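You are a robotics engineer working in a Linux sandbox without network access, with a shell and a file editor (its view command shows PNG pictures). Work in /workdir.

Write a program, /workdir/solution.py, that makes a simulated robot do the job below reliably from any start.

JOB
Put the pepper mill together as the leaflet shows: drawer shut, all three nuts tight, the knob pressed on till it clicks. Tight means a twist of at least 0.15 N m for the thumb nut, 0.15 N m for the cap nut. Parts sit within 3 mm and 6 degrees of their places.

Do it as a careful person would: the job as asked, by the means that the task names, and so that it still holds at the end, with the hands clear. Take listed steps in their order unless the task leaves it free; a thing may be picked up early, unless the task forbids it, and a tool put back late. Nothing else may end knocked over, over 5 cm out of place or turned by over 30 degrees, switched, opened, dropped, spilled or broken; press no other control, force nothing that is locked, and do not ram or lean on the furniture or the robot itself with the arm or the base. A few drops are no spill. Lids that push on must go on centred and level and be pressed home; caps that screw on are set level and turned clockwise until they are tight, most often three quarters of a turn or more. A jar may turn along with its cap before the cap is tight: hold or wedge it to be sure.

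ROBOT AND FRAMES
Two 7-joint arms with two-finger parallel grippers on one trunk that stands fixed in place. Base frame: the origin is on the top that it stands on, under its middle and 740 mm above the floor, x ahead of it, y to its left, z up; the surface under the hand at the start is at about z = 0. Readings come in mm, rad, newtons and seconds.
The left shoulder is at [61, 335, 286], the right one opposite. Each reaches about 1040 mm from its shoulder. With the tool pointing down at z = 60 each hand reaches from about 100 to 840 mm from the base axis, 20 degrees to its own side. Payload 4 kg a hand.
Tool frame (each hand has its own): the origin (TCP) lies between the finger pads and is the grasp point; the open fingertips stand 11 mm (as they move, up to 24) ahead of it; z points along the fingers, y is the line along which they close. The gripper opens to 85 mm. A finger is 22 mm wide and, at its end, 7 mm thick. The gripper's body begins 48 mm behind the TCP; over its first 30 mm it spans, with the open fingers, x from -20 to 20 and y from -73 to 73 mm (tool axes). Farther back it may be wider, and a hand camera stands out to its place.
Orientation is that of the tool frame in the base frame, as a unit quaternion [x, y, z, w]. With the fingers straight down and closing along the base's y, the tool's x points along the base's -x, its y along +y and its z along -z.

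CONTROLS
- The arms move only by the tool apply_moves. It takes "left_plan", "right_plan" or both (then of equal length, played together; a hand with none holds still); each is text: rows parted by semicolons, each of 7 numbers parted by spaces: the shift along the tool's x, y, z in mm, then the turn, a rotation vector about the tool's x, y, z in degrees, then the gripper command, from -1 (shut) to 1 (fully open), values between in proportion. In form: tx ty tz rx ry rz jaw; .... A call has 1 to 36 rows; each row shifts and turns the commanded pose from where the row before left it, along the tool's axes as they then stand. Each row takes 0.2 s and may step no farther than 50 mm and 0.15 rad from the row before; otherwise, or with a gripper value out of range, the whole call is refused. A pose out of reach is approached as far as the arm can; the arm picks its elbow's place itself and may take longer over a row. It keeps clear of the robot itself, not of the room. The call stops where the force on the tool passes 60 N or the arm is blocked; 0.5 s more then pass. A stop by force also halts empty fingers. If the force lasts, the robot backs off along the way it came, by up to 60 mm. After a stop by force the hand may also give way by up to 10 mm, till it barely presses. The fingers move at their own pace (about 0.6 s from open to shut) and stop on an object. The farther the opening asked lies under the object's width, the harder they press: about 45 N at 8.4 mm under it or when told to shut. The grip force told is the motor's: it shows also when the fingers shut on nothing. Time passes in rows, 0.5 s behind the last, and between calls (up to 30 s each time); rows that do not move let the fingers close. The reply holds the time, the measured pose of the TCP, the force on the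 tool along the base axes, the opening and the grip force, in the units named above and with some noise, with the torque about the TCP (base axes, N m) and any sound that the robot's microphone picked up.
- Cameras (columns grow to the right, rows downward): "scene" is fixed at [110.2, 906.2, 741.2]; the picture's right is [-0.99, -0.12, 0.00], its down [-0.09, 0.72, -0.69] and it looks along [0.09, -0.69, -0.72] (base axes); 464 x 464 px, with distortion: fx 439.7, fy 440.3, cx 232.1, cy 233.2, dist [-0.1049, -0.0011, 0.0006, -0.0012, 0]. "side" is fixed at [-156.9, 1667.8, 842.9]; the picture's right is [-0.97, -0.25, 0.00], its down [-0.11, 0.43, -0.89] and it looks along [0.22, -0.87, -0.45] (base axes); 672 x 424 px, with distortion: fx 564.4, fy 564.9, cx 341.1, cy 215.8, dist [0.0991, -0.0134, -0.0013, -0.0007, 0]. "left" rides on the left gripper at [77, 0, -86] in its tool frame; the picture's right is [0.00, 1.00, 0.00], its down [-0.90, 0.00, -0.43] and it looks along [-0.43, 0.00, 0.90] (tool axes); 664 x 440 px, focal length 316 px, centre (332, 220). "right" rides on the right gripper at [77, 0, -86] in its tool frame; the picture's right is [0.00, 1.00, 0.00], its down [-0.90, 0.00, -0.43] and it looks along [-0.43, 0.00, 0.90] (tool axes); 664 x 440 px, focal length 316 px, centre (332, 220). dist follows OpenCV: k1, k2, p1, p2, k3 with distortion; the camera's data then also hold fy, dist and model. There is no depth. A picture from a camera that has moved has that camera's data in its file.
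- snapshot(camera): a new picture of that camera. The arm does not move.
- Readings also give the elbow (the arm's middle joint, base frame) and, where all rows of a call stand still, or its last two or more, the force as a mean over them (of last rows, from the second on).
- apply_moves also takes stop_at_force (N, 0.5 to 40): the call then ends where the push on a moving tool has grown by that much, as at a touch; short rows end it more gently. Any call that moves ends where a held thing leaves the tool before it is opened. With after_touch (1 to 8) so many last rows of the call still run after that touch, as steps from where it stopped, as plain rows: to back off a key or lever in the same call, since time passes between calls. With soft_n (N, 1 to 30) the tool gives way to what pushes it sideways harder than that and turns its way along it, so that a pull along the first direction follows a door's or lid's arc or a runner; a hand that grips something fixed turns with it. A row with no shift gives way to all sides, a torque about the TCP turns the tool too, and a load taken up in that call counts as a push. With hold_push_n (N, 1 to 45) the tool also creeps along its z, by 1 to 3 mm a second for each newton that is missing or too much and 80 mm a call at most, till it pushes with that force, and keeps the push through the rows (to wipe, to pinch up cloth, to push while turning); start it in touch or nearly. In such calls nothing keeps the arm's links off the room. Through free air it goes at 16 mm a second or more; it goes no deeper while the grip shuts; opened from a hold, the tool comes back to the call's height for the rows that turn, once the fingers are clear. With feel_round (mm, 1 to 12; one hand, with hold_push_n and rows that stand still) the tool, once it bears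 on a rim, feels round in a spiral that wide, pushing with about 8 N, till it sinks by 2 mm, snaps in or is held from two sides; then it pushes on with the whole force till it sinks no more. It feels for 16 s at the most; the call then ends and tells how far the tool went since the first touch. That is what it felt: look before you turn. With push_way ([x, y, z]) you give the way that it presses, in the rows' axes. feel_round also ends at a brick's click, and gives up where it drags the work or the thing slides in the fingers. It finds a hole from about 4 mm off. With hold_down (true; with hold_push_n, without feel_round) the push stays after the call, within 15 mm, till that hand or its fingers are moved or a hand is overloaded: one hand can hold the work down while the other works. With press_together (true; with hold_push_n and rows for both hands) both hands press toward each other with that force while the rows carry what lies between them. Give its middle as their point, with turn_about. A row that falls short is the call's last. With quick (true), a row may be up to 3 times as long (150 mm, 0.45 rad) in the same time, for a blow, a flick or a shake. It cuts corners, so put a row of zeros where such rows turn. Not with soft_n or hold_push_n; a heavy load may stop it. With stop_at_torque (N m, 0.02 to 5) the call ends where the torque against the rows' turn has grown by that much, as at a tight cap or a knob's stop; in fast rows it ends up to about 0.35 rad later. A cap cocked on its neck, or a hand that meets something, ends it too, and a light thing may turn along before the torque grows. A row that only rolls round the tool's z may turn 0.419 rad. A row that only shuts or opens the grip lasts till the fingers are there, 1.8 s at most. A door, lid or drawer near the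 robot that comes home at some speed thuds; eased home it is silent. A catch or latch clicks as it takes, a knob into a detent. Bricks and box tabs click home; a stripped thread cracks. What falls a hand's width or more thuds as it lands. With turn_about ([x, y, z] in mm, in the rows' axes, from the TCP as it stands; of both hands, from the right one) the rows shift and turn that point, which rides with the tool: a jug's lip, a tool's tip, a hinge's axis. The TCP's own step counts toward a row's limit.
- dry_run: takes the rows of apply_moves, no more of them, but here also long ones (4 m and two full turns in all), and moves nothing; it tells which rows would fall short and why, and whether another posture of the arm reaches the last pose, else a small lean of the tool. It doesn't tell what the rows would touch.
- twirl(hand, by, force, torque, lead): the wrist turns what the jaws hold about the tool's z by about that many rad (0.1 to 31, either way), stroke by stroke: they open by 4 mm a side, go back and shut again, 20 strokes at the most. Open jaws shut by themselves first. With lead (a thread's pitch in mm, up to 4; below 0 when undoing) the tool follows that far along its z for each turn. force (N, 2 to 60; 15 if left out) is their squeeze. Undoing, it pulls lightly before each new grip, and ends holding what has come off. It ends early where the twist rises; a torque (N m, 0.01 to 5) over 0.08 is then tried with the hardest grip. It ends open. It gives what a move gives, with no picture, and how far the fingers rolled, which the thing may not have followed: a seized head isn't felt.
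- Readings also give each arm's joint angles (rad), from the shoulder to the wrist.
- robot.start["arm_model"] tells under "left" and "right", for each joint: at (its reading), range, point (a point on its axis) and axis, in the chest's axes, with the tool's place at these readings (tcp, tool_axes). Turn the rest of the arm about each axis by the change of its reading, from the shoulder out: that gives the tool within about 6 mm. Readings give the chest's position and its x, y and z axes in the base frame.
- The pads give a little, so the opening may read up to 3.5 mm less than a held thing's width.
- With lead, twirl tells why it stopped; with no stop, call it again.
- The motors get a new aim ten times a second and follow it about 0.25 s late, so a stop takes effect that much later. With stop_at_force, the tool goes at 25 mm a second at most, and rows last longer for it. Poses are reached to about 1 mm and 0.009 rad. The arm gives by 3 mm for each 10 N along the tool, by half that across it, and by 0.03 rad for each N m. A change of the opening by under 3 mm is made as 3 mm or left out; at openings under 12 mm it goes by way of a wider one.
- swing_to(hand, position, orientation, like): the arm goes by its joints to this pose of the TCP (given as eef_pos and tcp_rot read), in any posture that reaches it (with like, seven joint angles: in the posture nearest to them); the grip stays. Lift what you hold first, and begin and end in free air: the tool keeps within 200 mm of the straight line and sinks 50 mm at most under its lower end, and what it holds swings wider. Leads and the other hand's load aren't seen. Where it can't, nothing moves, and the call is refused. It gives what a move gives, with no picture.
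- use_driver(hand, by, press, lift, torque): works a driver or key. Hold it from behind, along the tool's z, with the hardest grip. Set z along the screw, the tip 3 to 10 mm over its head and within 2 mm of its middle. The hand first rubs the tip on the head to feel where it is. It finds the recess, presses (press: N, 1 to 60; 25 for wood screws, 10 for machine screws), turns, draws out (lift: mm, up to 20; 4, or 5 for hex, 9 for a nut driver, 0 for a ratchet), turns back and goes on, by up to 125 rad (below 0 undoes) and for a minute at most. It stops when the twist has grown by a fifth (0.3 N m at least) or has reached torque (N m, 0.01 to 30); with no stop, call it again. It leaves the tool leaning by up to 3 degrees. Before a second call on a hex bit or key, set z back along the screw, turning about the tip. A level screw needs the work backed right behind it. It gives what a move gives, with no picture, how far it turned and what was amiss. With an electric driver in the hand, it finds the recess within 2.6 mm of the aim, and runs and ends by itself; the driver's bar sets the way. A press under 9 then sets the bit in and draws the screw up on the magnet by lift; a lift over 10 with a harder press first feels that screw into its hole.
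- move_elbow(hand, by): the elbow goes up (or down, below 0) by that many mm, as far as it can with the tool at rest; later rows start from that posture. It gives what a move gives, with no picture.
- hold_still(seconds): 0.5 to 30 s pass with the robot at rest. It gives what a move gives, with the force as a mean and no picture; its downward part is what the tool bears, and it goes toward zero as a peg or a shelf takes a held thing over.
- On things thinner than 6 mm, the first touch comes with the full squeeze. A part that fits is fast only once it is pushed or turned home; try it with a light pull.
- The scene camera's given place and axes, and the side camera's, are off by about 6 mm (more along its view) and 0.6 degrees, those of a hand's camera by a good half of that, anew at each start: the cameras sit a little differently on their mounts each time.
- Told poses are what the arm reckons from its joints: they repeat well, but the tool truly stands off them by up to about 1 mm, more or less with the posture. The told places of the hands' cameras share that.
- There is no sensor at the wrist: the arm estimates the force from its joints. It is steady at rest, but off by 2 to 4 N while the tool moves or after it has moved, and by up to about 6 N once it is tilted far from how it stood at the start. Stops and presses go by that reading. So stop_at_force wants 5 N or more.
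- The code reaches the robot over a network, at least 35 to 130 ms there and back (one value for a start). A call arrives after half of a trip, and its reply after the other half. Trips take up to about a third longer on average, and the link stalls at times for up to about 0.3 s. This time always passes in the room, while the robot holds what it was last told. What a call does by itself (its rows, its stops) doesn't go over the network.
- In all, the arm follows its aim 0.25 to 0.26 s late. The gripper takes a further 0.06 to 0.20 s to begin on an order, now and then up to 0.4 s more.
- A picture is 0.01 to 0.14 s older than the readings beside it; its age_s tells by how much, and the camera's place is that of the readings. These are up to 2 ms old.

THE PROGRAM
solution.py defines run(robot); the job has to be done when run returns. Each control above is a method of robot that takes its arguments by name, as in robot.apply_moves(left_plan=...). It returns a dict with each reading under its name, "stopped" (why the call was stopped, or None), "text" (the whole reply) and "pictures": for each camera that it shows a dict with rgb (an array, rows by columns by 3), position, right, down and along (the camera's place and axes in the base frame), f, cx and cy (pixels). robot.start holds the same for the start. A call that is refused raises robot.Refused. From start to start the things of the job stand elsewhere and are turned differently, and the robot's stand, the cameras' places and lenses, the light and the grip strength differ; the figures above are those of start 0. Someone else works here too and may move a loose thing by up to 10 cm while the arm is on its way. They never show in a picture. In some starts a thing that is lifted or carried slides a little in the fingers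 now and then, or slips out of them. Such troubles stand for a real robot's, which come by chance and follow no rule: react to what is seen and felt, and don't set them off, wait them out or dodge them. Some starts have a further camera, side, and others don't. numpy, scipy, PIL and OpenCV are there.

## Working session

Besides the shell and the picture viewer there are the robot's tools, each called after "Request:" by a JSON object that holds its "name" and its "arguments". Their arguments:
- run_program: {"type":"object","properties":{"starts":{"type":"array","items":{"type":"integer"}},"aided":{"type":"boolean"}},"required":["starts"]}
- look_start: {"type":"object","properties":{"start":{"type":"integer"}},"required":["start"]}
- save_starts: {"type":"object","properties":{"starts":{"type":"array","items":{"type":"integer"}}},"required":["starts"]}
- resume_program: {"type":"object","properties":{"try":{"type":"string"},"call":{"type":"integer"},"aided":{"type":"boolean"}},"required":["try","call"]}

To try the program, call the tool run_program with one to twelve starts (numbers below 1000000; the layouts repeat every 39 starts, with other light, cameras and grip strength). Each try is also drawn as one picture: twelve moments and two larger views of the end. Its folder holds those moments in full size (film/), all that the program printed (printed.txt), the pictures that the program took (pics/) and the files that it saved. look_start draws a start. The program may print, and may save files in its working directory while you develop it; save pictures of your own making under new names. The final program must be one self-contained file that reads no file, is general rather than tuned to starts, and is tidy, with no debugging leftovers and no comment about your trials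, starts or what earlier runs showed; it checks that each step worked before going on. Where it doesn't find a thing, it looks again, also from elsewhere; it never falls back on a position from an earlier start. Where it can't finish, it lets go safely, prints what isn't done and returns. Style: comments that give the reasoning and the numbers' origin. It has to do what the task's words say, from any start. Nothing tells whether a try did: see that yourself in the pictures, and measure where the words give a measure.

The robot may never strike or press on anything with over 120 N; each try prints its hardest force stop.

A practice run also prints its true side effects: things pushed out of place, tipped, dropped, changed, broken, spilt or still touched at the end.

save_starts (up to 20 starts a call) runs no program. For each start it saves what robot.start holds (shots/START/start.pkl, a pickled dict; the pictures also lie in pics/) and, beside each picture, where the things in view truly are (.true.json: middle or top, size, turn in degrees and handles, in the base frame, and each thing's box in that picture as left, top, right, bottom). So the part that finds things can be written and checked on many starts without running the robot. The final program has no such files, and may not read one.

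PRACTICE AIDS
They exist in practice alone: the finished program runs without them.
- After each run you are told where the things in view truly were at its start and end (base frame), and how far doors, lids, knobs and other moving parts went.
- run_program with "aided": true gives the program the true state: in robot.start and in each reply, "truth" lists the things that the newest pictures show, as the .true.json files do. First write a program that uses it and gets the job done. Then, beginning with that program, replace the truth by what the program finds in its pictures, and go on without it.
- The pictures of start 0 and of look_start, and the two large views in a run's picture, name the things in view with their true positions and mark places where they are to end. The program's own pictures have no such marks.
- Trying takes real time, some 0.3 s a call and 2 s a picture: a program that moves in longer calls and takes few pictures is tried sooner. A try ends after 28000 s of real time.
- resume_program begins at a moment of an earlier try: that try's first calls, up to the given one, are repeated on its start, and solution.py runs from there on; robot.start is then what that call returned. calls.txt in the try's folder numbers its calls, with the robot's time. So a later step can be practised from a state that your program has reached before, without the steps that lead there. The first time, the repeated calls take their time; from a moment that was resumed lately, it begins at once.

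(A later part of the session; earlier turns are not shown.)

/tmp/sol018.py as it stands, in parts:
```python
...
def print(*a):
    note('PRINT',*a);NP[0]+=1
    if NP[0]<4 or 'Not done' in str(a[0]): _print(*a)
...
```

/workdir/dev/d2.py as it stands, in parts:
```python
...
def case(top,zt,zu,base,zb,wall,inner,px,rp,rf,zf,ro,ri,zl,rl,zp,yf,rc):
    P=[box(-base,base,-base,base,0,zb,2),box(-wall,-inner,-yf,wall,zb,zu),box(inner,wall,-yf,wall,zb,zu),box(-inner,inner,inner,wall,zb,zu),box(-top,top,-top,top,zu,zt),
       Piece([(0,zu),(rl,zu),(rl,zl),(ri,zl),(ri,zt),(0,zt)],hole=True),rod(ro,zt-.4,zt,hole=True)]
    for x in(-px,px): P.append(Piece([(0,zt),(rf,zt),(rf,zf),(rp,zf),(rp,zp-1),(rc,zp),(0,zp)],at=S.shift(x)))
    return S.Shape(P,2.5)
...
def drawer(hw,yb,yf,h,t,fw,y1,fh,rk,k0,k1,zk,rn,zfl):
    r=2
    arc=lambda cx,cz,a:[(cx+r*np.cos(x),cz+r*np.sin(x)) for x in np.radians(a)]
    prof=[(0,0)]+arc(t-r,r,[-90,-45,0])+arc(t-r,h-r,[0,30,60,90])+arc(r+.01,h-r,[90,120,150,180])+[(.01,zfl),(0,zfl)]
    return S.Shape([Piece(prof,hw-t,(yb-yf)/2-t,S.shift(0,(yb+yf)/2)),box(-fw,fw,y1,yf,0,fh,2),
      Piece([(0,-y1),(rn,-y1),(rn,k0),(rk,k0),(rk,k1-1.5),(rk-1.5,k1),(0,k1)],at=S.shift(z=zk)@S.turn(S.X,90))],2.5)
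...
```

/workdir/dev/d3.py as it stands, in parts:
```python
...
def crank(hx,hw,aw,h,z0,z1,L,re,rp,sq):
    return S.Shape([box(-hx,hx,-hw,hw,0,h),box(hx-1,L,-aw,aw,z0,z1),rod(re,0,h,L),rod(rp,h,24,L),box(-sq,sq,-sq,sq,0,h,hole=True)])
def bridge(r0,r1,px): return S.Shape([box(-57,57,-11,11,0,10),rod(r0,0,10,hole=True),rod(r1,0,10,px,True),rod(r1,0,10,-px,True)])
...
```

Request:
{"name": "run_program", "arguments": {"starts": [197,199,200,201,202,203,204,205,207,212,222,228]}}

```text
start 197: the program ran to its end; ended at 1998 s after 836 calls; force stops 0; side effects: none; picture: runs/025_start197/film.png
truly, at the start (base frame, mm): mill case middle [235.0, -81.0, 61.0], turned 28.0 degrees; mill drawer middle [174.0, 106.0, 20.0], turned 10.0 degrees; ring burr middle [399.0, -295.0, 11.0], turned 142.0 degrees; burr shaft middle [351.0, -207.0, 46.0], turned 18.0 degrees; hopper middle [86.0, -129.0, 15.0], turned -80.0 degrees; bridge bar middle [391.0, 158.0, 5.0], turned 124.0 degrees; spacer sleeve middle [270.0, 200.0, 9.0], turned -94.0 degrees; crank middle [286.0, -416.0, 12.0], turned 106.0 degrees; thumb nut middle [84.0, 227.0, 7.0], turned -27.0 degrees; thumb nut middle [301.0, 96.0, 7.0], turned 8.0 degrees; cap nut middle [176.0, -447.0, 10.0], turned -153.0 degrees; wooden knob middle [31.0, -229.0, 15.0], turned -82.0 degrees; leaflet middle [566.0, -127.0, 133.0], turned -92.0 degrees
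truly, at the end (base frame, mm): mill case middle [236.0, -79.0, 61.0], turned 24.0 degrees; mill drawer middle [244.0, -98.0, 30.0], turned 24.0 degrees; ring burr middle [235.0, -79.0, 69.0], turned 46.0 degrees; burr shaft middle [236.0, -78.0, 102.0], turned -76.0 degrees; hopper middle [236.0, -79.0, 85.0], turned -101.0 degrees; bridge bar middle [236.0, -79.0, 105.0], turned 24.0 degrees; spacer sleeve middle [237.0, -79.0, 119.0], turned -144.0 degrees; crank middle [268.0, -65.0, 139.0], turned 23.0 degrees; thumb nut middle [194.0, -97.0, 117.0], turned -22.0 degrees; thumb nut middle [278.0, -60.0, 117.0], turned -14.0 degrees; cap nut middle [237.0, -78.0, 148.0], turned 23.0 degrees; wooden knob middle [300.0, -51.0, 151.0], turned -57.0 degrees
thumb_nuts: the thumb nut 1 has slid in the fingers
thumb_nuts: the thumb nut 1 has slid in the fingers
thumb_nuts: the thumb nut 2 has slipped out of the right hand
thumb_nuts: the fingers did not close on the thumb nut 2 as they should
fit_cap: the cap nut has slid in the fingers
fit_cap: the cap nut has slipped out of the left hand

start 199: the program ran to its end; ended at 1949 s after 741 calls; force stops 0; side effects: none; picture: runs/025_start199/film.png
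truly, at the start (base frame, mm): mill case middle [352.0, -205.0, 61.0], turned 17.0 degrees; mill drawer middle [193.0, -78.0, 20.0], turned 143.0 degrees; ring burr middle [282.0, -320.0, 11.0], turned 158.0 degrees; burr shaft middle [185.0, -234.0, 46.0], turned 33.0 degrees; hopper middle [619.0, -268.0, 15.0], turned 76.0 degrees; bridge bar middle [-104.0, -51.0, 5.0], turned 109.0 degrees; spacer sleeve middle [210.0, 172.0, 9.0], turned 79.0 degrees; crank middle [408.0, -374.0, 12.0], turned -55.0 degrees; thumb nut middle [59.0, -79.0, 7.0], turned 80.0 degrees; thumb nut middle [70.0, 176.0, 7.0], turned 78.0 degrees; cap nut middle [298.0, -399.0, 10.0], turned -122.0 degrees; wooden knob middle [354.0, -446.0, 15.0], turned 66.0 degrees; leaflet middle [483.0, 5.0, 133.0], turned -47.0 degrees
truly, at the end (base frame, mm): mill case middle [347.0, -203.0, 61.0], turned 14.0 degrees; mill drawer middle [352.0, -224.0, 30.0], turned 14.0 degrees; ring burr middle [347.0, -203.0, 69.0], turned -128.0 degrees; burr shaft middle [347.0, -203.0, 102.0], turned 94.0 degrees; hopper middle [348.0, -203.0, 85.0], turned 105.0 degrees; bridge bar middle [347.0, -204.0, 105.0], turned -166.0 degrees; spacer sleeve middle [348.0, -203.0, 119.0], turned 1.0 degrees; crank middle [381.0, -195.0, 139.0], turned 14.0 degrees; thumb nut middle [303.0, -214.0, 117.0], turned 76.0 degrees; thumb nut middle [392.0, -192.0, 117.0], turned 110.0 degrees; cap nut middle [349.0, -203.0, 148.0], turned -167.0 degrees; wooden knob middle [415.0, -187.0, 152.0], turned 95.0 degrees; leaflet middle [483.0, 5.0, 133.0], turned -47.0 degrees
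make_room: the crank has slipped out of the right hand
slide_drawer: the drawer has slid in the fingers
stack: the ring burr or a neighbour of it has been moved

start 200: the program ran to its end; ended at 1752 s after 716 calls; force stops 0; side effects: none; picture: runs/025_start200/film.png
truly, at the start (base frame, mm): mill case middle [373.0, -164.0, 61.0], turned -83.0 degrees; mill drawer middle [218.0, 227.0, 20.0], turned -8.0 degrees; ring burr middle [512.0, -437.0, 11.0], turned -135.0 degrees; burr shaft middle [197.0, -77.0, 46.0], turned -53.0 degrees; hopper middle [202.0, -257.0, 15.0], turned 49.0 degrees; bridge bar middle [480.0, -162.0, 5.0], turned -92.0 degrees; spacer sleeve middle [376.0, -64.0, 9.0], turned 25.0 degrees; crank middle [303.0, -473.0, 12.0], turned 59.0 degrees; thumb nut middle [461.0, 164.0, 7.0], turned -162.0 degrees; thumb nut middle [303.0, 207.0, 7.0], turned 179.0 degrees; cap nut middle [323.0, -270.0, 10.0], turned 138.0 degrees; wooden knob middle [146.0, -455.0, 15.0], turned -124.0 degrees; leaflet middle [621.0, -78.0, 133.0], turned -93.0 degrees
truly, at the end (base frame, mm): mill case middle [374.0, -164.0, 61.0], turned -93.0 degrees; mill drawer middle [352.0, -162.0, 30.0], turned -93.0 degrees; ring burr middle [374.0, -163.0, 69.0], turned -35.0 degrees; burr shaft middle [374.0, -164.0, 102.0], turned -102.0 degrees; hopper middle [374.0, -164.0, 85.0], turned 31.0 degrees; bridge bar middle [374.0, -163.0, 105.0], turned -93.0 degrees; spacer sleeve middle [374.0, -164.0, 119.0], turned 52.0 degrees; crank middle [372.0, -198.0, 139.0], turned -93.0 degrees; thumb nut middle [371.0, -209.0, 117.0], turned 174.0 degrees; thumb nut middle [376.0, -118.0, 117.0], turned 56.0 degrees; cap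 nut middle [374.0, -165.0, 148.0], turned 177.0 degrees; wooden knob middle [370.0, -233.0, 152.0], turned 165.0 degrees
stack: the bridge or a neighbour of it has been moved
stack: the bridge is not where it was

start 201: the program ran to its end; ended at 1589 s after 633 calls; force stops 0; side effects: none; picture: runs/025_start201/film.png
truly, at the start (base frame, mm): mill case middle [210.0, -33.0, 61.0], turned 2.0 degrees; mill drawer middle [342.0, 265.0, 20.0], turned -64.0 degrees; ring burr middle [151.0, -156.0, 11.0], turned -116.0 degrees; burr shaft middle [468.0, -282.0, 46.0], turned 65.0 degrees; hopper middle [378.0, -119.0, 15.0], turned 163.0 degrees; bridge bar middle [351.0, 19.0, 5.0], turned -63.0 degrees; spacer sleeve middle [354.0, 430.0, 9.0], turned 123.0 degrees; thumb nut middle [188.0, 240.0, 7.0], turned 68.0 degrees; thumb nut middle [479.0, 246.0, 7.0], turned 158.0 degrees; cap nut middle [348.0, -232.0, 10.0], turned 71.0 degrees; wooden knob middle [417.0, 88.0, 15.0], turned 93.0 degrees; leaflet middle [624.0, 47.0, 133.0], turned -92.0 degrees
truly, at the end (base frame, mm): mill case middle [211.0, -33.0, 61.0], turned -1.0 degrees; mill drawer middle [210.0, -54.0, 30.0], turned -2.0 degrees; ring burr middle [210.0, -32.0, 69.0], turned 149.0 degrees; burr shaft middle [211.0, -33.0, 102.0], turned 77.0 degrees; hopper middle [211.0, -32.0, 85.0], turned 162.0 degrees; bridge bar middle [210.0, -33.0, 105.0], turned -1.0 degrees; spacer sleeve middle [211.0, -33.0, 119.0], turned 107.0 degrees; crank middle [245.0, -36.0, 139.0], turned -3.0 degrees; thumb nut middle [165.0, -32.0, 117.0], turned -107.0 degrees; thumb nut middle [257.0, -34.0, 117.0], turned 129.0 degrees; cap nut middle [212.0, -34.0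, 148.0], turned 41.0 degrees; wooden knob middle [280.0, -38.0, 152.0], turned 122.0 degrees
stack: the ring burr or a neighbour of it has been moved

start 202: the program ran to its end; ended at 1541 s after 626 calls; force stops 0; side effects: none; picture: runs/025_start202/film.png
truly, at the start (base frame, mm): mill case middle [287.0, -242.0, 61.0], turned 139.0 degrees; mill drawer middle [304.0, -58.0, 20.0], turned -86.0 degrees; ring burr middle [227.0, -391.0, 11.0], turned -105.0 degrees; burr shaft middle [188.0, -554.0, 46.0], turned -32.0 degrees; hopper middle [347.0, -418.0, 15.0], turned 158.0 degrees; bridge bar middle [142.0, 136.0, 5.0], turned 71.0 degrees; spacer sleeve middle [143.0, 44.0, 9.0], turned -101.0 degrees; crank middle [460.0, -524.0, 12.0], turned 4.0 degrees; thumb nut middle [348.0, 40.0, 7.0], turned 125.0 degrees; thumb nut middle [190.0, -128.0, 7.0], turned 92.0 degrees; cap nut middle [102.0, -452.0, 10.0], turned 105.0 degrees; wooden knob middle [367.0, -534.0, 15.0], turned 76.0 degrees; leaflet middle [563.0, -197.0, 133.0], turned -91.0 degrees
truly, at the end (base frame, mm): mill case middle [362.0, -241.0, 61.0], turned 166.0 degrees; mill drawer middle [367.0, -220.0, 30.0], turned 166.0 degrees; ring burr middle [362.0, -241.0, 69.0], turned -88.0 degrees; burr shaft middle [362.0, -240.0, 102.0], turned 66.0 degrees; hopper middle [363.0, -241.0, 85.0], turned 159.0 degrees; bridge bar middle [363.0, -240.0, 105.0], turned -14.0 degrees; spacer sleeve middle [362.0, -240.0, 119.0], turned -85.0 degrees; crank middle [329.0, -231.0, 139.0], turned 165.0 degrees; thumb nut middle [407.0, -252.0, 117.0], turned 37.0 degrees; thumb nut middle [317.0, -230.0, 117.0], turned 154.0 degrees; cap nut middle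 [361.0, -240.0, 148.0], turned 120.0 degrees; wooden knob middle [295.0, -223.0, 151.0], turned 92.0 degrees
fit_cap: the cap nut or a neighbour of it has been moved

start 203: the program ran to its end; ended at 1609 s after 642 calls; force stops 0; side effects: none; picture: runs/025_start203/film.png
truly, at the start (base frame, mm): mill case middle [324.0, 172.0, 61.0], turned -41.0 degrees; mill drawer middle [446.0, 332.0, 20.0], turned -62.0 degrees; ring burr middle [203.0, 2.0, 11.0], turned 139.0 degrees; burr shaft middle [206.0, -117.0, 46.0], turned 46.0 degrees; hopper middle [-63.0, 118.0, 15.0], turned -173.0 degrees; bridge bar middle [540.0, 230.0, 5.0], turned 15.0 degrees; spacer sleeve middle [498.0, 441.0, 9.0], turned -20.0 degrees; crank middle [368.0, 0.0, 12.0], turned 24.0 degrees; thumb nut middle [404.0, 79.0, 7.0], turned -71.0 degrees; thumb nut middle [703.0, 199.0, 7.0], turned 98.0 degrees; cap nut middle [73.0, 52.0, 10.0], turned -69.0 degrees; wooden knob middle [142.0, -174.0, 15.0], turned -148.0 degrees; leaflet middle [574.0, -23.0, 133.0], turned -136.0 degrees
truly, at the end (base frame, mm): mill case middle [324.0, 171.0, 61.0], turned -42.0 degrees; mill drawer middle [310.0, 155.0, 30.0], turned -43.0 degrees; ring burr middle [324.0, 171.0, 69.0], turned -172.0 degrees; burr shaft middle [325.0, 170.0, 102.0], turned 129.0 degrees; hopper middle [324.0, 171.0, 85.0], turned -96.0 degrees; bridge bar middle [324.0, 171.0, 105.0], turned -43.0 degrees; spacer sleeve middle [325.0, 170.0, 119.0], turned -92.0 degrees; crank middle [351.0, 147.0, 139.0], turned -42.0 degrees; thumb nut middle [358.0, 140.0, 117.0], turned -77.0 degrees; thumb nut middle [290.0, 202.0, 117.0], turned -54.0 degrees; cap nut middle [326.0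, 169.0, 148.0], turned -42.0 degrees; wooden knob middle [377.0, 124.0, 151.0], turned -116.0 degrees

start 204: the program ran to its end; ended at 1664 s after 658 calls; force stops 0; side effects: none; picture: runs/025_start204/film.png
truly, at the start (base frame, mm): mill case middle [394.0, -150.0, 61.0], turned -179.0 degrees; mill drawer middle [289.0, 255.0, 20.0], turned -12.0 degrees; ring burr middle [447.0, -407.0, 11.0], turned 69.0 degrees; burr shaft middle [247.0, -73.0, 46.0], turned 64.0 degrees; hopper middle [378.0, -292.0, 15.0], turned -45.0 degrees; bridge bar middle [301.0, -9.0, 5.0], turned 2.0 degrees; spacer sleeve middle [258.0, 43.0, 9.0], turned -96.0 degrees; crank middle [199.0, -251.0, 12.0], turned -12.0 degrees; thumb nut middle [405.0, 117.0, 7.0], turned -24.0 degrees; thumb nut middle [435.0, 204.0, 7.0], turned -2.0 degrees; cap nut middle [206.0, -492.0, 10.0], turned 159.0 degrees; wooden knob middle [348.0, -398.0, 15.0], turned 8.0 degrees; leaflet middle [601.0, -236.0, 133.0], turned -93.0 degrees
truly, at the end (base frame, mm): mill case middle [392.0, -151.0, 61.0], turned 176.0 degrees; mill drawer middle [394.0, -129.0, 30.0], turned 176.0 degrees; ring burr middle [393.0, -151.0, 69.0], turned 34.0 degrees; burr shaft middle [392.0, -150.0, 102.0], turned 77.0 degrees; hopper middle [393.0, -151.0, 85.0], turned -94.0 degrees; bridge bar middle [393.0, -151.0, 105.0], turned -4.0 degrees; spacer sleeve middle [392.0, -150.0, 119.0], turned -70.0 degrees; crank middle [358.0, -148.0, 139.0], turned 176.0 degrees; thumb nut middle [347.0, -148.0, 117.0], turned 1.0 degrees; thumb nut middle [438.0, -154.0, 117.0], turned -118.0 degrees; cap nut middle [391.0, -150.0, 148.0], turned 85.0 degrees; wooden knob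 middle [323.0, -145.0, 151.0], turned 18.0 degrees
stack: the hopper has slipped out of the right hand
stack: the hopper has slipped out of the right hand

start 205: the program ran to its end; ended at 2323 s after 1047 calls; force stops 0; side effects: none; picture: runs/025_start205/film.png
truly, at the start (base frame, mm): mill case middle [302.0, -60.0, 61.0], turned 72.0 degrees; mill drawer middle [235.0, 128.0, 20.0], turned 160.0 degrees; ring burr middle [103.0, -51.0, 11.0], turned -4.0 degrees; burr shaft middle [51.0, -223.0, 46.0], turned -164.0 degrees; hopper middle [195.0, -304.0, 15.0], turned -1.0 degrees; bridge bar middle [170.0, 283.0, 5.0], turned 98.0 degrees; spacer sleeve middle [103.0, 196.0, 9.0], turned 178.0 degrees; crank middle [332.0, -210.0, 12.0], turned 167.0 degrees; thumb nut middle [354.0, 117.0, 7.0], turned 122.0 degrees; thumb nut middle [351.0, 259.0, 7.0], turned 76.0 degrees; cap nut middle [161.0, -25.0, 10.0], turned -96.0 degrees; wooden knob middle [333.0, -318.0, 15.0], turned 180.0 degrees; leaflet middle [525.0, -31.0, 133.0], turned -91.0 degrees
truly, at the end (base frame, mm): mill case middle [301.0, -59.0, 61.0], turned -50.0 degrees; mill drawer middle [285.0, -73.0, 30.0], turned -50.0 degrees; ring burr middle [301.0, -59.0, 69.0], turned -62.0 degrees; burr shaft middle [301.0, -59.0, 102.0], turned 30.0 degrees; hopper middle [301.0, -59.0, 85.0], turned -9.0 degrees; bridge bar middle [300.0, -59.0, 105.0], turned 130.0 degrees; spacer sleeve middle [301.0, -60.0, 119.0], turned 81.0 degrees; crank middle [323.0, -86.0, 139.0], turned -50.0 degrees; thumb nut middle [331.0, -94.0, 117.0], turned 151.0 degrees; thumb nut middle [271.0, -24.0, 117.0], turned -91.0 degrees; cap nut middle [301.0, -60.0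, 148.0], turned -166.0 degrees; wooden knob middle [345.0, -113.0, 152.0], turned -155.0 degrees
stack: the shaft has slipped out of the left hand
stack: the shaft can't be got into a grip that fits it
stack: the shaft has slipped out of the left hand
stack: the bridge has slipped out of the right hand
fit_knob: the knob has slid in the fingers

start 207: the program ran to its end; ended at 1605 s after 630 calls; force stops 0; side effects: none; picture: runs/025_start207/film.png
truly, at the start (base frame, mm): mill case middle [311.0, -145.0, 61.0], turned -41.0 degrees; mill drawer middle [158.0, -60.0, 20.0], turned -163.0 degrees; ring burr middle [379.0, -388.0, 11.0], turned -173.0 degrees; burr shaft middle [505.0, -270.0, 46.0], turned -117.0 degrees; hopper middle [491.0, -392.0, 15.0], turned 139.0 degrees; bridge bar middle [230.0, 58.0, 5.0], turned -61.0 degrees; spacer sleeve middle [130.0, 213.0, 9.0], turned 52.0 degrees; crank middle [649.0, -243.0, 12.0], turned -112.0 degrees; thumb nut middle [4.0, -151.0, 7.0], turned 179.0 degrees; thumb nut middle [175.0, -200.0, 7.0], turned -116.0 degrees; cap nut middle [478.0, -176.0, 10.0], turned 5.0 degrees; wooden knob middle [133.0, -256.0, 15.0], turned -128.0 degrees; leaflet middle [482.0, 19.0, 133.0], turned -45.0 degrees
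truly, at the end (base frame, mm): mill case middle [344.0, -173.0, 61.0], turned -44.0 degrees; mill drawer middle [329.0, -189.0, 30.0], turned -43.0 degrees; ring burr middle [343.0, -173.0, 69.0], turned 159.0 degrees; burr shaft middle [343.0, -173.0, 102.0], turned -144.0 degrees; hopper middle [344.0, -173.0, 85.0], turned 140.0 degrees; bridge bar middle [343.0, -173.0, 105.0], turned -44.0 degrees; spacer sleeve middle [343.0, -174.0, 119.0], turned -20.0 degrees; crank middle [368.0, -197.0, 139.0], turned -44.0 degrees; thumb nut middle [310.0, -141.0, 117.0], turned 126.0 degrees; thumb nut middle [377.0, -205.0, 117.0], turned -60.0 degrees; cap nut middle [344.0, -174.0, 148.0], turned -135.0 degrees; wooden knob middle [392.0, -222.0, 152.0], turned -88.0 degrees; leaflet middle [482.0, 19.0, 133.0], turned -45.0 degrees

start 212: the program ran to its end; ended at 1658 s after 676 calls; force stops 0; side effects: none; picture: runs/025_start212/film.png
truly, at the start (base frame, mm): mill case middle [277.0, -79.0, 61.0], turned -8.0 degrees; mill drawer middle [131.0, 108.0, 20.0], turned 101.0 degrees; ring burr middle [122.0, -34.0, 11.0], turned 81.0 degrees; burr shaft middle [20.0, -215.0, 46.0], turned 131.0 degrees; hopper middle [239.0, -232.0, 15.0], turned 119.0 degrees; bridge bar middle [180.0, 300.0, 5.0], turned -97.0 degrees; spacer sleeve middle [297.0, 58.0, 9.0], turned -83.0 degrees; crank middle [350.0, -289.0, 12.0], turned 65.0 degrees; thumb nut middle [259.0, 241.0, 7.0], turned -127.0 degrees; thumb nut middle [257.0, 151.0, 7.0], turned -162.0 degrees; cap nut middle [267.0, -398.0, 10.0], turned -39.0 degrees; wooden knob middle [149.0, -349.0, 15.0], turned -61.0 degrees; leaflet middle [510.0, -171.0, 133.0],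 turned -91.0 degrees
truly, at the end (base frame, mm): mill case middle [278.0, -78.0, 61.0], turned -8.0 degrees; mill drawer middle [275.0, -100.0, 30.0], turned -8.0 degrees; ring burr middle [278.0, -79.0, 69.0], turned 73.0 degrees; burr shaft middle [278.0, -79.0, 102.0], turned -18.0 degrees; hopper middle [279.0, -79.0, 85.0], turned 170.0 degrees; bridge bar middle [278.0, -78.0, 105.0], turned 172.0 degrees; spacer sleeve middle [279.0, -79.0, 119.0], turned -87.0 degrees; crank middle [312.0, -84.0, 139.0], turned -9.0 degrees; thumb nut middle [323.0, -85.0, 117.0], turned 179.0 degrees; thumb nut middle [232.0, -72.0, 117.0], turned 106.0 degrees; cap nut middle [279.0, -79.0, 148.0], turned -125.0 degrees; wooden knob middle [346.0, -89.0, 152.0], turned -55.0 degrees

start 222: the program ran to its end; ended at 1656 s after 634 calls; force stops 0; side effects: none; picture: runs/025_start222/film.png
truly, at the start (base frame, mm): mill case middle [253.0, 108.0, 61.0], turned 135.0 degrees; mill drawer middle [428.0, 290.0, 20.0], turned -135.0 degrees; ring burr middle [-33.0, -106.0, 11.0], turned -20.0 degrees; burr shaft middle [272.0, -25.0, 46.0], turned 137.0 degrees; hopper middle [2.0, 167.0, 15.0], turned 125.0 degrees; bridge bar middle [345.0, 200.0, 5.0], turned -21.0 degrees; spacer sleeve middle [262.0, 260.0, 9.0], turned -89.0 degrees; crank middle [124.0, 178.0, 12.0], turned 53.0 degrees; thumb nut middle [312.0, 292.0, 7.0], turned 5.0 degrees; thumb nut middle [381.0, 382.0, 7.0], turned 12.0 degrees; cap nut middle [225.0, -82.0, 10.0], turned -51.0 degrees; wooden knob middle [187.0, -123.0, 15.0], turned 84.0 degrees; leaflet middle [514.0, 11.0, 133.0], turned -135.0 degrees
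truly, at the end (base frame, mm): mill case middle [253.0, 108.0, 61.0], turned 136.0 degrees; mill drawer middle [268.0, 124.0, 30.0], turned 136.0 degrees; ring burr middle [253.0, 109.0, 69.0], turned 42.0 degrees; burr shaft middle [253.0, 108.0, 102.0], turned 127.0 degrees; hopper middle [253.0, 109.0, 85.0], turned 157.0 degrees; bridge bar middle [254.0, 109.0, 105.0], turned -44.0 degrees; spacer sleeve middle [252.0, 109.0, 119.0], turned -57.0 degrees; crank middle [228.0, 132.0, 139.0], turned 137.0 degrees; thumb nut middle [219.0, 140.0, 117.0], turned 95.0 degrees; thumb nut middle [286.0, 77.0, 117.0], turned -141.0 degrees; cap nut middle [252.0, 109.0, 148.0], turned -123.0 degrees; wooden knob middle [202.0, 156.0, 152.0], turned 146.0 degrees

start 228: the program ran to its end; ended at 1863 s after 742 calls; force stops 0; side effects: none; picture: runs/025_start228/film.png
truly, at the start (base frame, mm): mill case middle [317.0, -78.0, 61.0], turned -171.0 degrees; mill drawer middle [202.0, 302.0, 20.0], turned 103.0 degrees; ring burr middle [119.0, -112.0, 11.0], turned -95.0 degrees; burr shaft middle [324.0, -333.0, 46.0], turned 32.0 degrees; hopper middle [241.0, -347.0, 15.0], turned 83.0 degrees; bridge bar middle [353.0, 101.0, 5.0], turned 20.0 degrees; spacer sleeve middle [263.0, 72.0, 9.0], turned 61.0 degrees; crank middle [385.0, -304.0, 12.0], turned -97.0 degrees; thumb nut middle [181.0, 63.0, 7.0], turned 28.0 degrees; thumb nut middle [471.0, 377.0, 7.0], turned 15.0 degrees; cap nut middle [454.0, -87.0, 10.0], turned -7.0 degrees; wooden knob middle [196.0, -100.0, 15.0], turned 120.0 degrees; leaflet middle [609.0, 40.0, 133.0], turned -91.0 degrees
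truly, at the end (base frame, mm): mill case middle [315.0, -75.0, 61.0], turned -175.0 degrees; mill drawer middle [314.0, -54.0, 30.0], turned -175.0 degrees; ring burr middle [316.0, -75.0, 69.0], turned -1.0 degrees; burr shaft middle [315.0, -76.0, 102.0], turned 85.0 degrees; hopper middle [315.0, -75.0, 85.0], turned 163.0 degrees; bridge bar middle [315.0, -75.0, 105.0], turned 5.0 degrees; spacer sleeve middle [314.0, -76.0, 119.0], turned 63.0 degrees; crank middle [280.0, -79.0, 139.0], turned -175.0 degrees; thumb nut middle [269.0, -79.0, 117.0], turned 135.0 degrees; thumb nut middle [361.0, -71.0, 117.0], turned -96.0 degrees; cap nut middle [313.0, -76.0, 148.0], turned -21.0 degrees; wooden knob middle [245.0, -82.0, 151.0], turned -70.0 degrees
stack: the ring burr has slid in the fingers
fit_knob: the knob has slid in the fingers
fit_knob: the knob has slid in the fingers
```

```bash
cd /workdir && ls runs/025_start205 && for s in 197 199 200 201 202 203 204 205 207 212 222 228; do echo "== $s: $(grep -c twirl runs/025_start$s/calls.txt) twirls; $(tail -n 2 runs/025_start$s/printed.txt | tr '\n' '|' | cut -c1-200)"; done; grep twirl runs/025_start205/calls.txt | cut -c1-260
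```

```text
calls.txt
film
film.png
pics
printed.txt
solution.py
== 197: 12 twirls; fit_cap: the cap nut has slid in the fingers|fit_cap: the cap nut has slipped out of the left hand|
== 199: 18 twirls; slide_drawer: the drawer has slid in the fingers|stack: the ring burr or a neighbour of it has been moved|
== 200: 14 twirls; stack: the bridge or a neighbour of it has been moved|stack: the bridge is not where it was|
== 201: 13 twirls; stack: the ring burr or a neighbour of it has been moved|
== 202: 12 twirls; fit_cap: the cap nut or a neighbour of it has been moved|
== 203: 12 twirls; 
== 204: 13 twirls; stack: the hopper has slipped out of the right hand|stack: the hopper has slipped out of the right hand|
== 205: 16 twirls; stack: the bridge has slipped out of the right hand|fit_knob: the knob has slid in the fingers|
== 207: 13 twirls; 
== 212: 13 twirls; 
== 222: 12 twirls; 
== 228: 18 twirls; fit_knob: the knob has slid in the fingers|fit_knob: the knob has slid in the fingers|
669 1128.6 s twirl
678 1211.1 s twirl
713 1325.1 s twirl
723 1410.5 s twirl
733 1453.1 s twirl
741 1496.5 s twirl
752 1538.4 s twirl
763 1584.5 s twirl
774 1626.3 s twirl
788 1688.6 s twirl
796 1725.7 s twirl
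912 1967.7 s twirl
922 2053.4 s twirl
931 2093.9 s twirl
939 2135.4 s twirl
950 2177.2 s twirl
```

View /workdir/runs/025_start205/film.png

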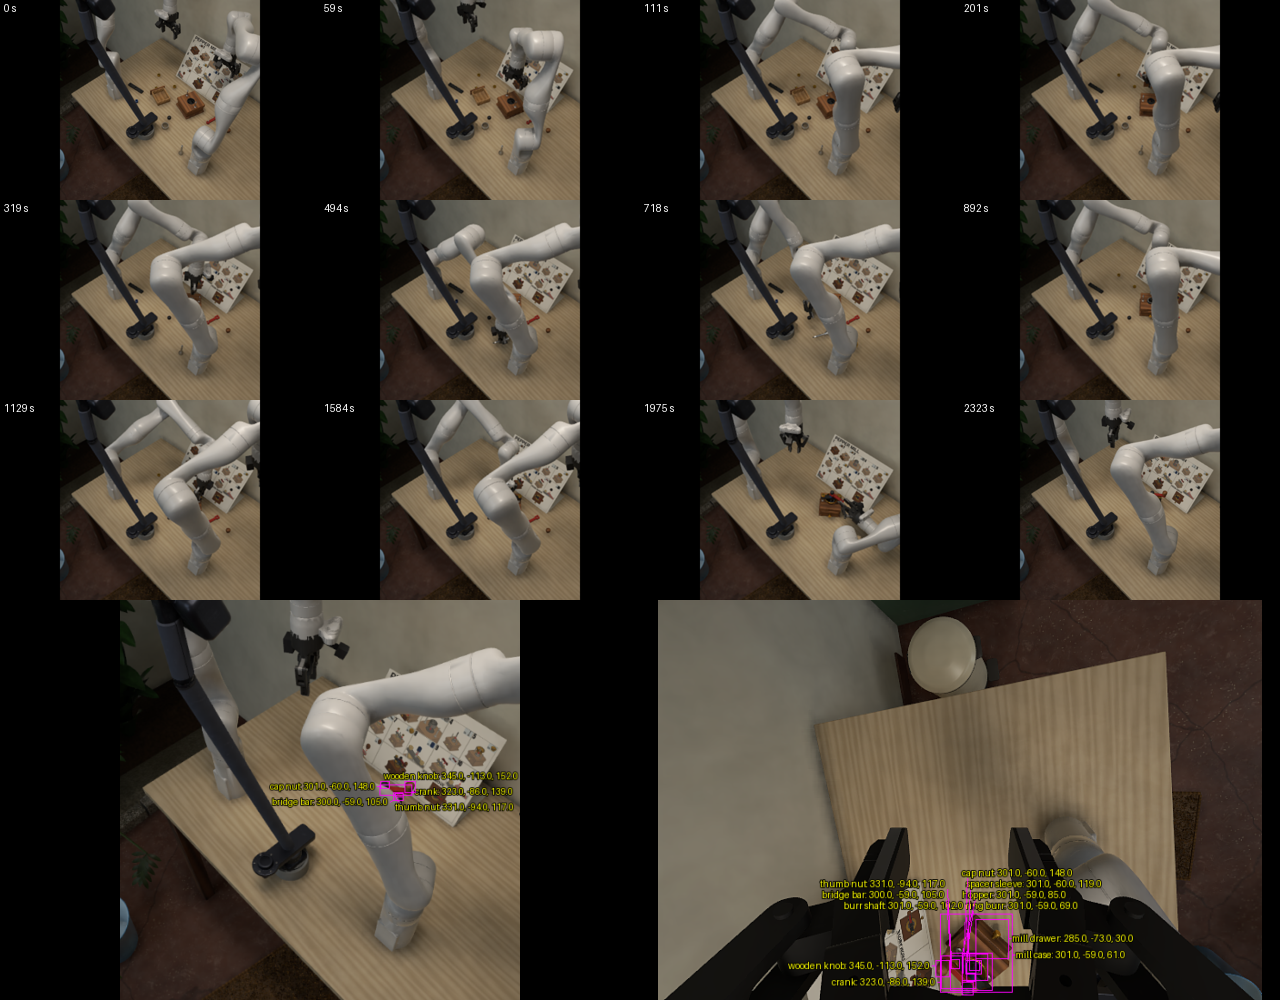

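View /workdir/runs/025_start197/film.png

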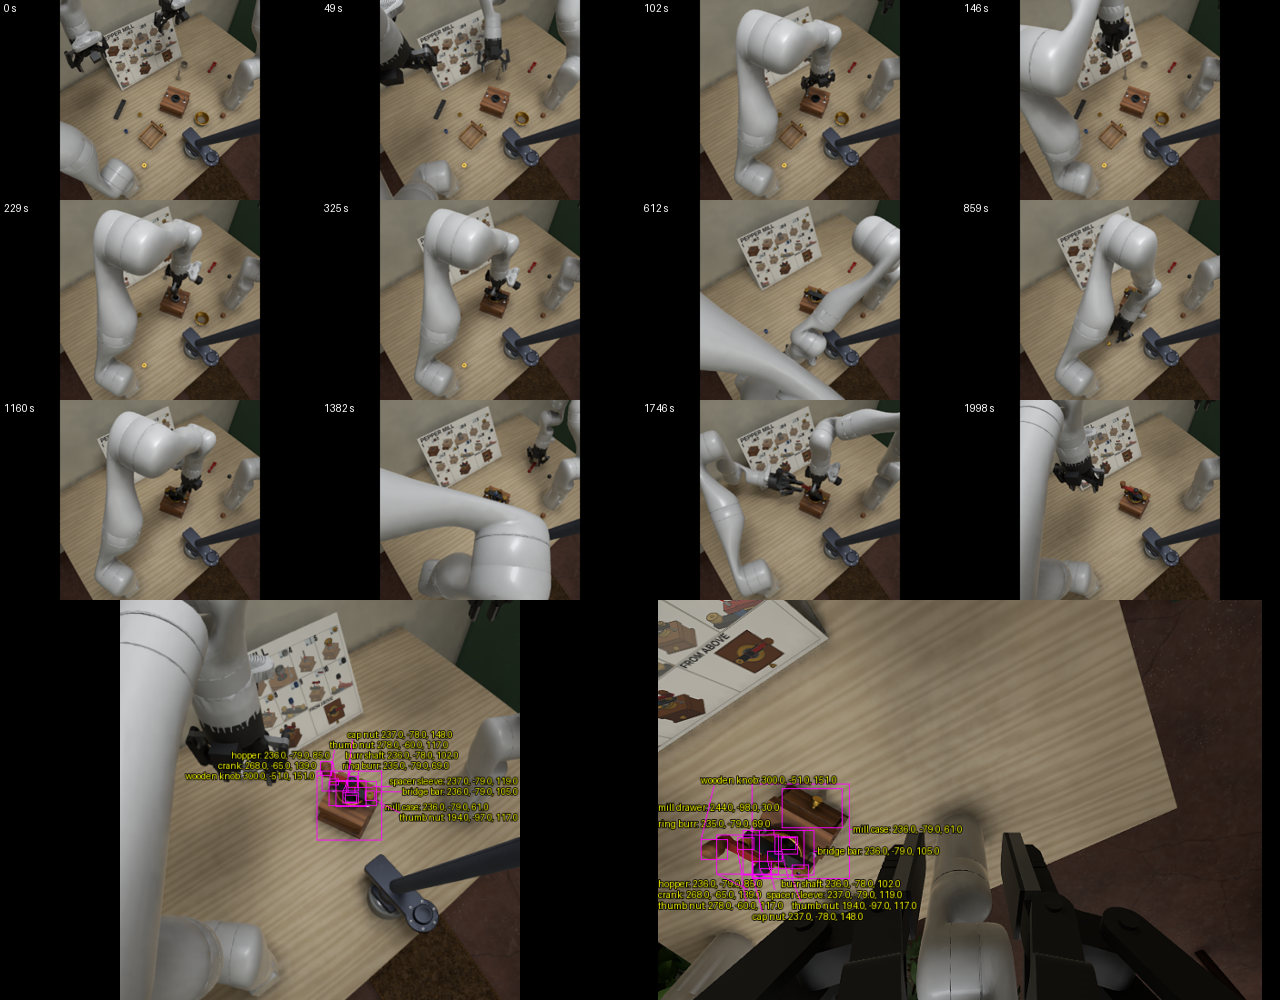

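```bash
cd /workdir && cat > /tmp/m.py <<'E'
import numpy as np
# case(x,y,yaw), drawer(x,y,yaw), ring, shaft, hopper, bridge(x,y,yaw), spacer, crank(x,y,yaw), nut, nut, cap, knob
R={197:[(236,-79,24),(244,-98,24),(235,-79),(236,-78),(236,-79),(236,-79,24),(237,-79),(268,-65,23),(194,-97),(278,-60),(237,-78),(300,-51)],
199:[(347,-203,14),(352,-224,14),(347,-203),(347,-203),(348,-203),(347,-204,-166),(348,-203),(381,-195,14),(303,-214),(392,-192),(349,-203),(415,-187)],
200:[(374,-164,-93),(352,-162,-93),(374,-163),(374,-164),(374,-164),(374,-163,-93),(374,-164),(372,-198,-93),(371,-209),(376,-118),(374,-165),(370,-233)],
201:[(211,-33,-1),(210,-54,-2),(210,-32),(211,-33),(211,-32),(210,-33,-1),(211,-33),(245,-36,-3),(165,-32),(257,-34),(212,-34),(280,-38)],
202:[(362,-241,166),(367,-220,166),(362,-241),(362,-240),(363,-241),(363,-240,-14),(362,-240),(329,-231,165),(407,-252),(317,-230),(361,-240),(295,-223)],
203:[(324,171,-42),(310,155,-43),(324,171),(325,170),(324,171),(324,171,-43),(325,170),(351,147,-42),(358,140),(290,202),(326,169),(377,124)],
204:[(392,-151,176),(394,-129,176),(393,-151),(392,-150),(393,-151),(393,-151,-4),(392,-150),(358,-148,176),(347,-148),(438,-154),(391,-150),(323,-145)],
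205:[(301,-59,-50),(285,-73,-50),(301,-59),(301,-59),(301,-59),(300,-59,130),(301,-60),(323,-86,-50),(331,-94),(271,-24),(301,-60),(345,-113)],
207:[(344,-173,-44),(329,-189,-43),(343,-173),(343,-173),(344,-173),(343,-173,-44),(343,-174),(368,-197,-44),(310,-141),(377,-205),(344,-174),(392,-222)],
212:[(278,-78,-8),(275,-100,-8),(278,-79),(278,-79),(279,-79),(278,-78,172),(279,-79),(312,-84,-9),(323,-85),(232,-72),(279,-79),(346,-89)],
222:[(253,108,136),(268,124,136),(253,109),(253,108),(253,109),(254,109,-44),(252,109),(228,132,137),(219,140),(286,77),(252,109),(202,156)],
228:[(315,-75,-175),(314,-54,-175),(316,-75),(315,-76),(315,-75),(315,-75,5),(314,-76),(280,-79,-175),(269,-79),(361,-71),(313,-76),(245,-82)]}
for s,r in R.items():
    a=np.radians(r[0][2]);M=np.array([[np.cos(a),np.sin(a)],[-np.sin(a),np.cos(a)]])
    L=[M@(np.array(p[:2])-r[0][:2]) for p in r]
    w=lambda d,p=360:(d+p/2)%p-p/2
    print(s,'drawer',L[1].round(1),'centred max %.1f'%max(np.hypot(*L[k]) for k in(2,3,4,5,6)),'cap %.1f'%np.hypot(*L[10]),
      'nuts %.1f'%max(np.hypot(abs(L[k][0])-46,L[k][1]) for k in(8,9)),'knob',L[11].round(1),'yaws',w(r[1][2]-r[0][2]),w(r[5][2]-r[0][2],180),w(r[7][2]-r[0][2]))
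E
python3 /tmp/m.py; cmp solution.py runs/025_start197/solution.py && echo same file; grep -n "CRANK_REACH *=" solution.py; grep -n "^import\|^from" solution.py; grep -n "print(" solution.py
```

```text
197 drawer [ -0.4 -20.6] centred max 1.0 cap 1.4 nuts 0.7 knob [69.9 -0.5] yaws 0.0 0.0 -1.0
199 drawer [ -0.2 -21.6] centred max 1.0 cap 2.0 nuts 0.6 knob [69.9 -0.9] yaws 0.0 0.0 0.0
200 drawer [ -0.8 -22.1] centred max 1.0 cap 1.0 nuts 1.1 knob [69.1 -0.4] yaws 0.0 0.0 0.0
201 drawer [ -0.6 -21. ] centred max 1.4 cap 1.4 nuts 0.2 knob [69.1 -3.8] yaws -1.0 0.0 -2.0
202 drawer [  0.2 -21.6] centred max 1.4 cap 1.4 nuts 0.4 knob [69.4 -1.3] yaws 0.0 0.0 -1.0
203 drawer [  0.3 -21.3] centred max 1.4 cap 2.8 nuts 0.3 knob [70.8  0.5] yaws -1.0 -1.0 0.0
204 drawer [ -0.5 -22.1] centred max 1.0 cap 1.4 nuts 0.9 knob [69.3 -1.2] yaws 0.0 0.0 0.0
205 drawer [  0.4 -21.3] centred max 1.0 cap 1.0 nuts 0.5 knob [69.6 -1. ] yaws 0.0 0.0 0.0
207 drawer [  0.3 -21.9] centred max 1.4 cap 1.0 nuts 0.9 knob [68.6 -1.9] yaws 1.0 0.0 0.0
212 drawer [  0.1 -22.2] centred max 1.4 cap 1.4 nuts 0.8 knob [68.9 -1.4] yaws 0.0 0.0 -1.0
222 drawer [  0.3 -21.9] centred max 1.4 cap 1.4 nuts 1.0 knob [70.   0.9] yaws 0.0 0.0 1.0
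228 drawer [ -0.8 -21. ] centred max 1.4 cap 2.2 nuts 0.2 knob [70.3  0.9] yaws 0.0 0.0 0.0
same file
241:CRANK_REACH = 68.0               # from the square hole to the knob's pin
8:import copy
9:import heapq
10:import itertools
11:from collections import namedtuple
12:from contextlib import contextmanager, suppress
14:import cv2
15:import numpy as np
16:from scipy import ndimage
17:from scipy.spatial.distance import cdist
18:from scipy.spatial.transform import Rotation
2335:            print(f"{step.__name__}: {trouble}")
2357:        print(f"Stopping, as {why}. Not done:",
2365:            print(trouble)
```

```bash
cd /workdir && grep -nE '#|"""' solution.py | grep -iE "tried|trial|test|earlier|run [0-9]|start [0-9]|practice|observed|showed|debug|todo|seen in" ; python3 - <<'E'
import ast,re
s=open('solution.py').read();t=ast.parse(s)
names=[n.name for n in ast.walk(t) if isinstance(n,(ast.FunctionDef,ast.ClassDef))]
names+=[x.id for n in t.body if isinstance(n,ast.Assign) for tg in n.targets for x in ast.walk(tg) if isinstance(x,ast.Name)]
print('unused:',[n for n in names if len(re.findall(r'\b'+n+r'\b',s))<2])
E
```

```text
104:    CELL = 0.1  # mm: the raster of the profile, for the inside test
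686:    """A step did not work as planned; it may be tried again."""
745:        """Chance costs that grow with each miss, so that a step isn't tried the same way again."""
1433:        # Reaching far, the fit may take the foot's edge for the top's, so a short reach is tried as well.
1438:    share, T = best(tried) if best(tried)[0] > tried[0][0] + 0.1 else tried[0]  # parallel edges fit in part anywhere
2093:    """Fetches a part and lowers it on the mill. seat() is its pose on the case, by the latest picture."""
unused: []
```

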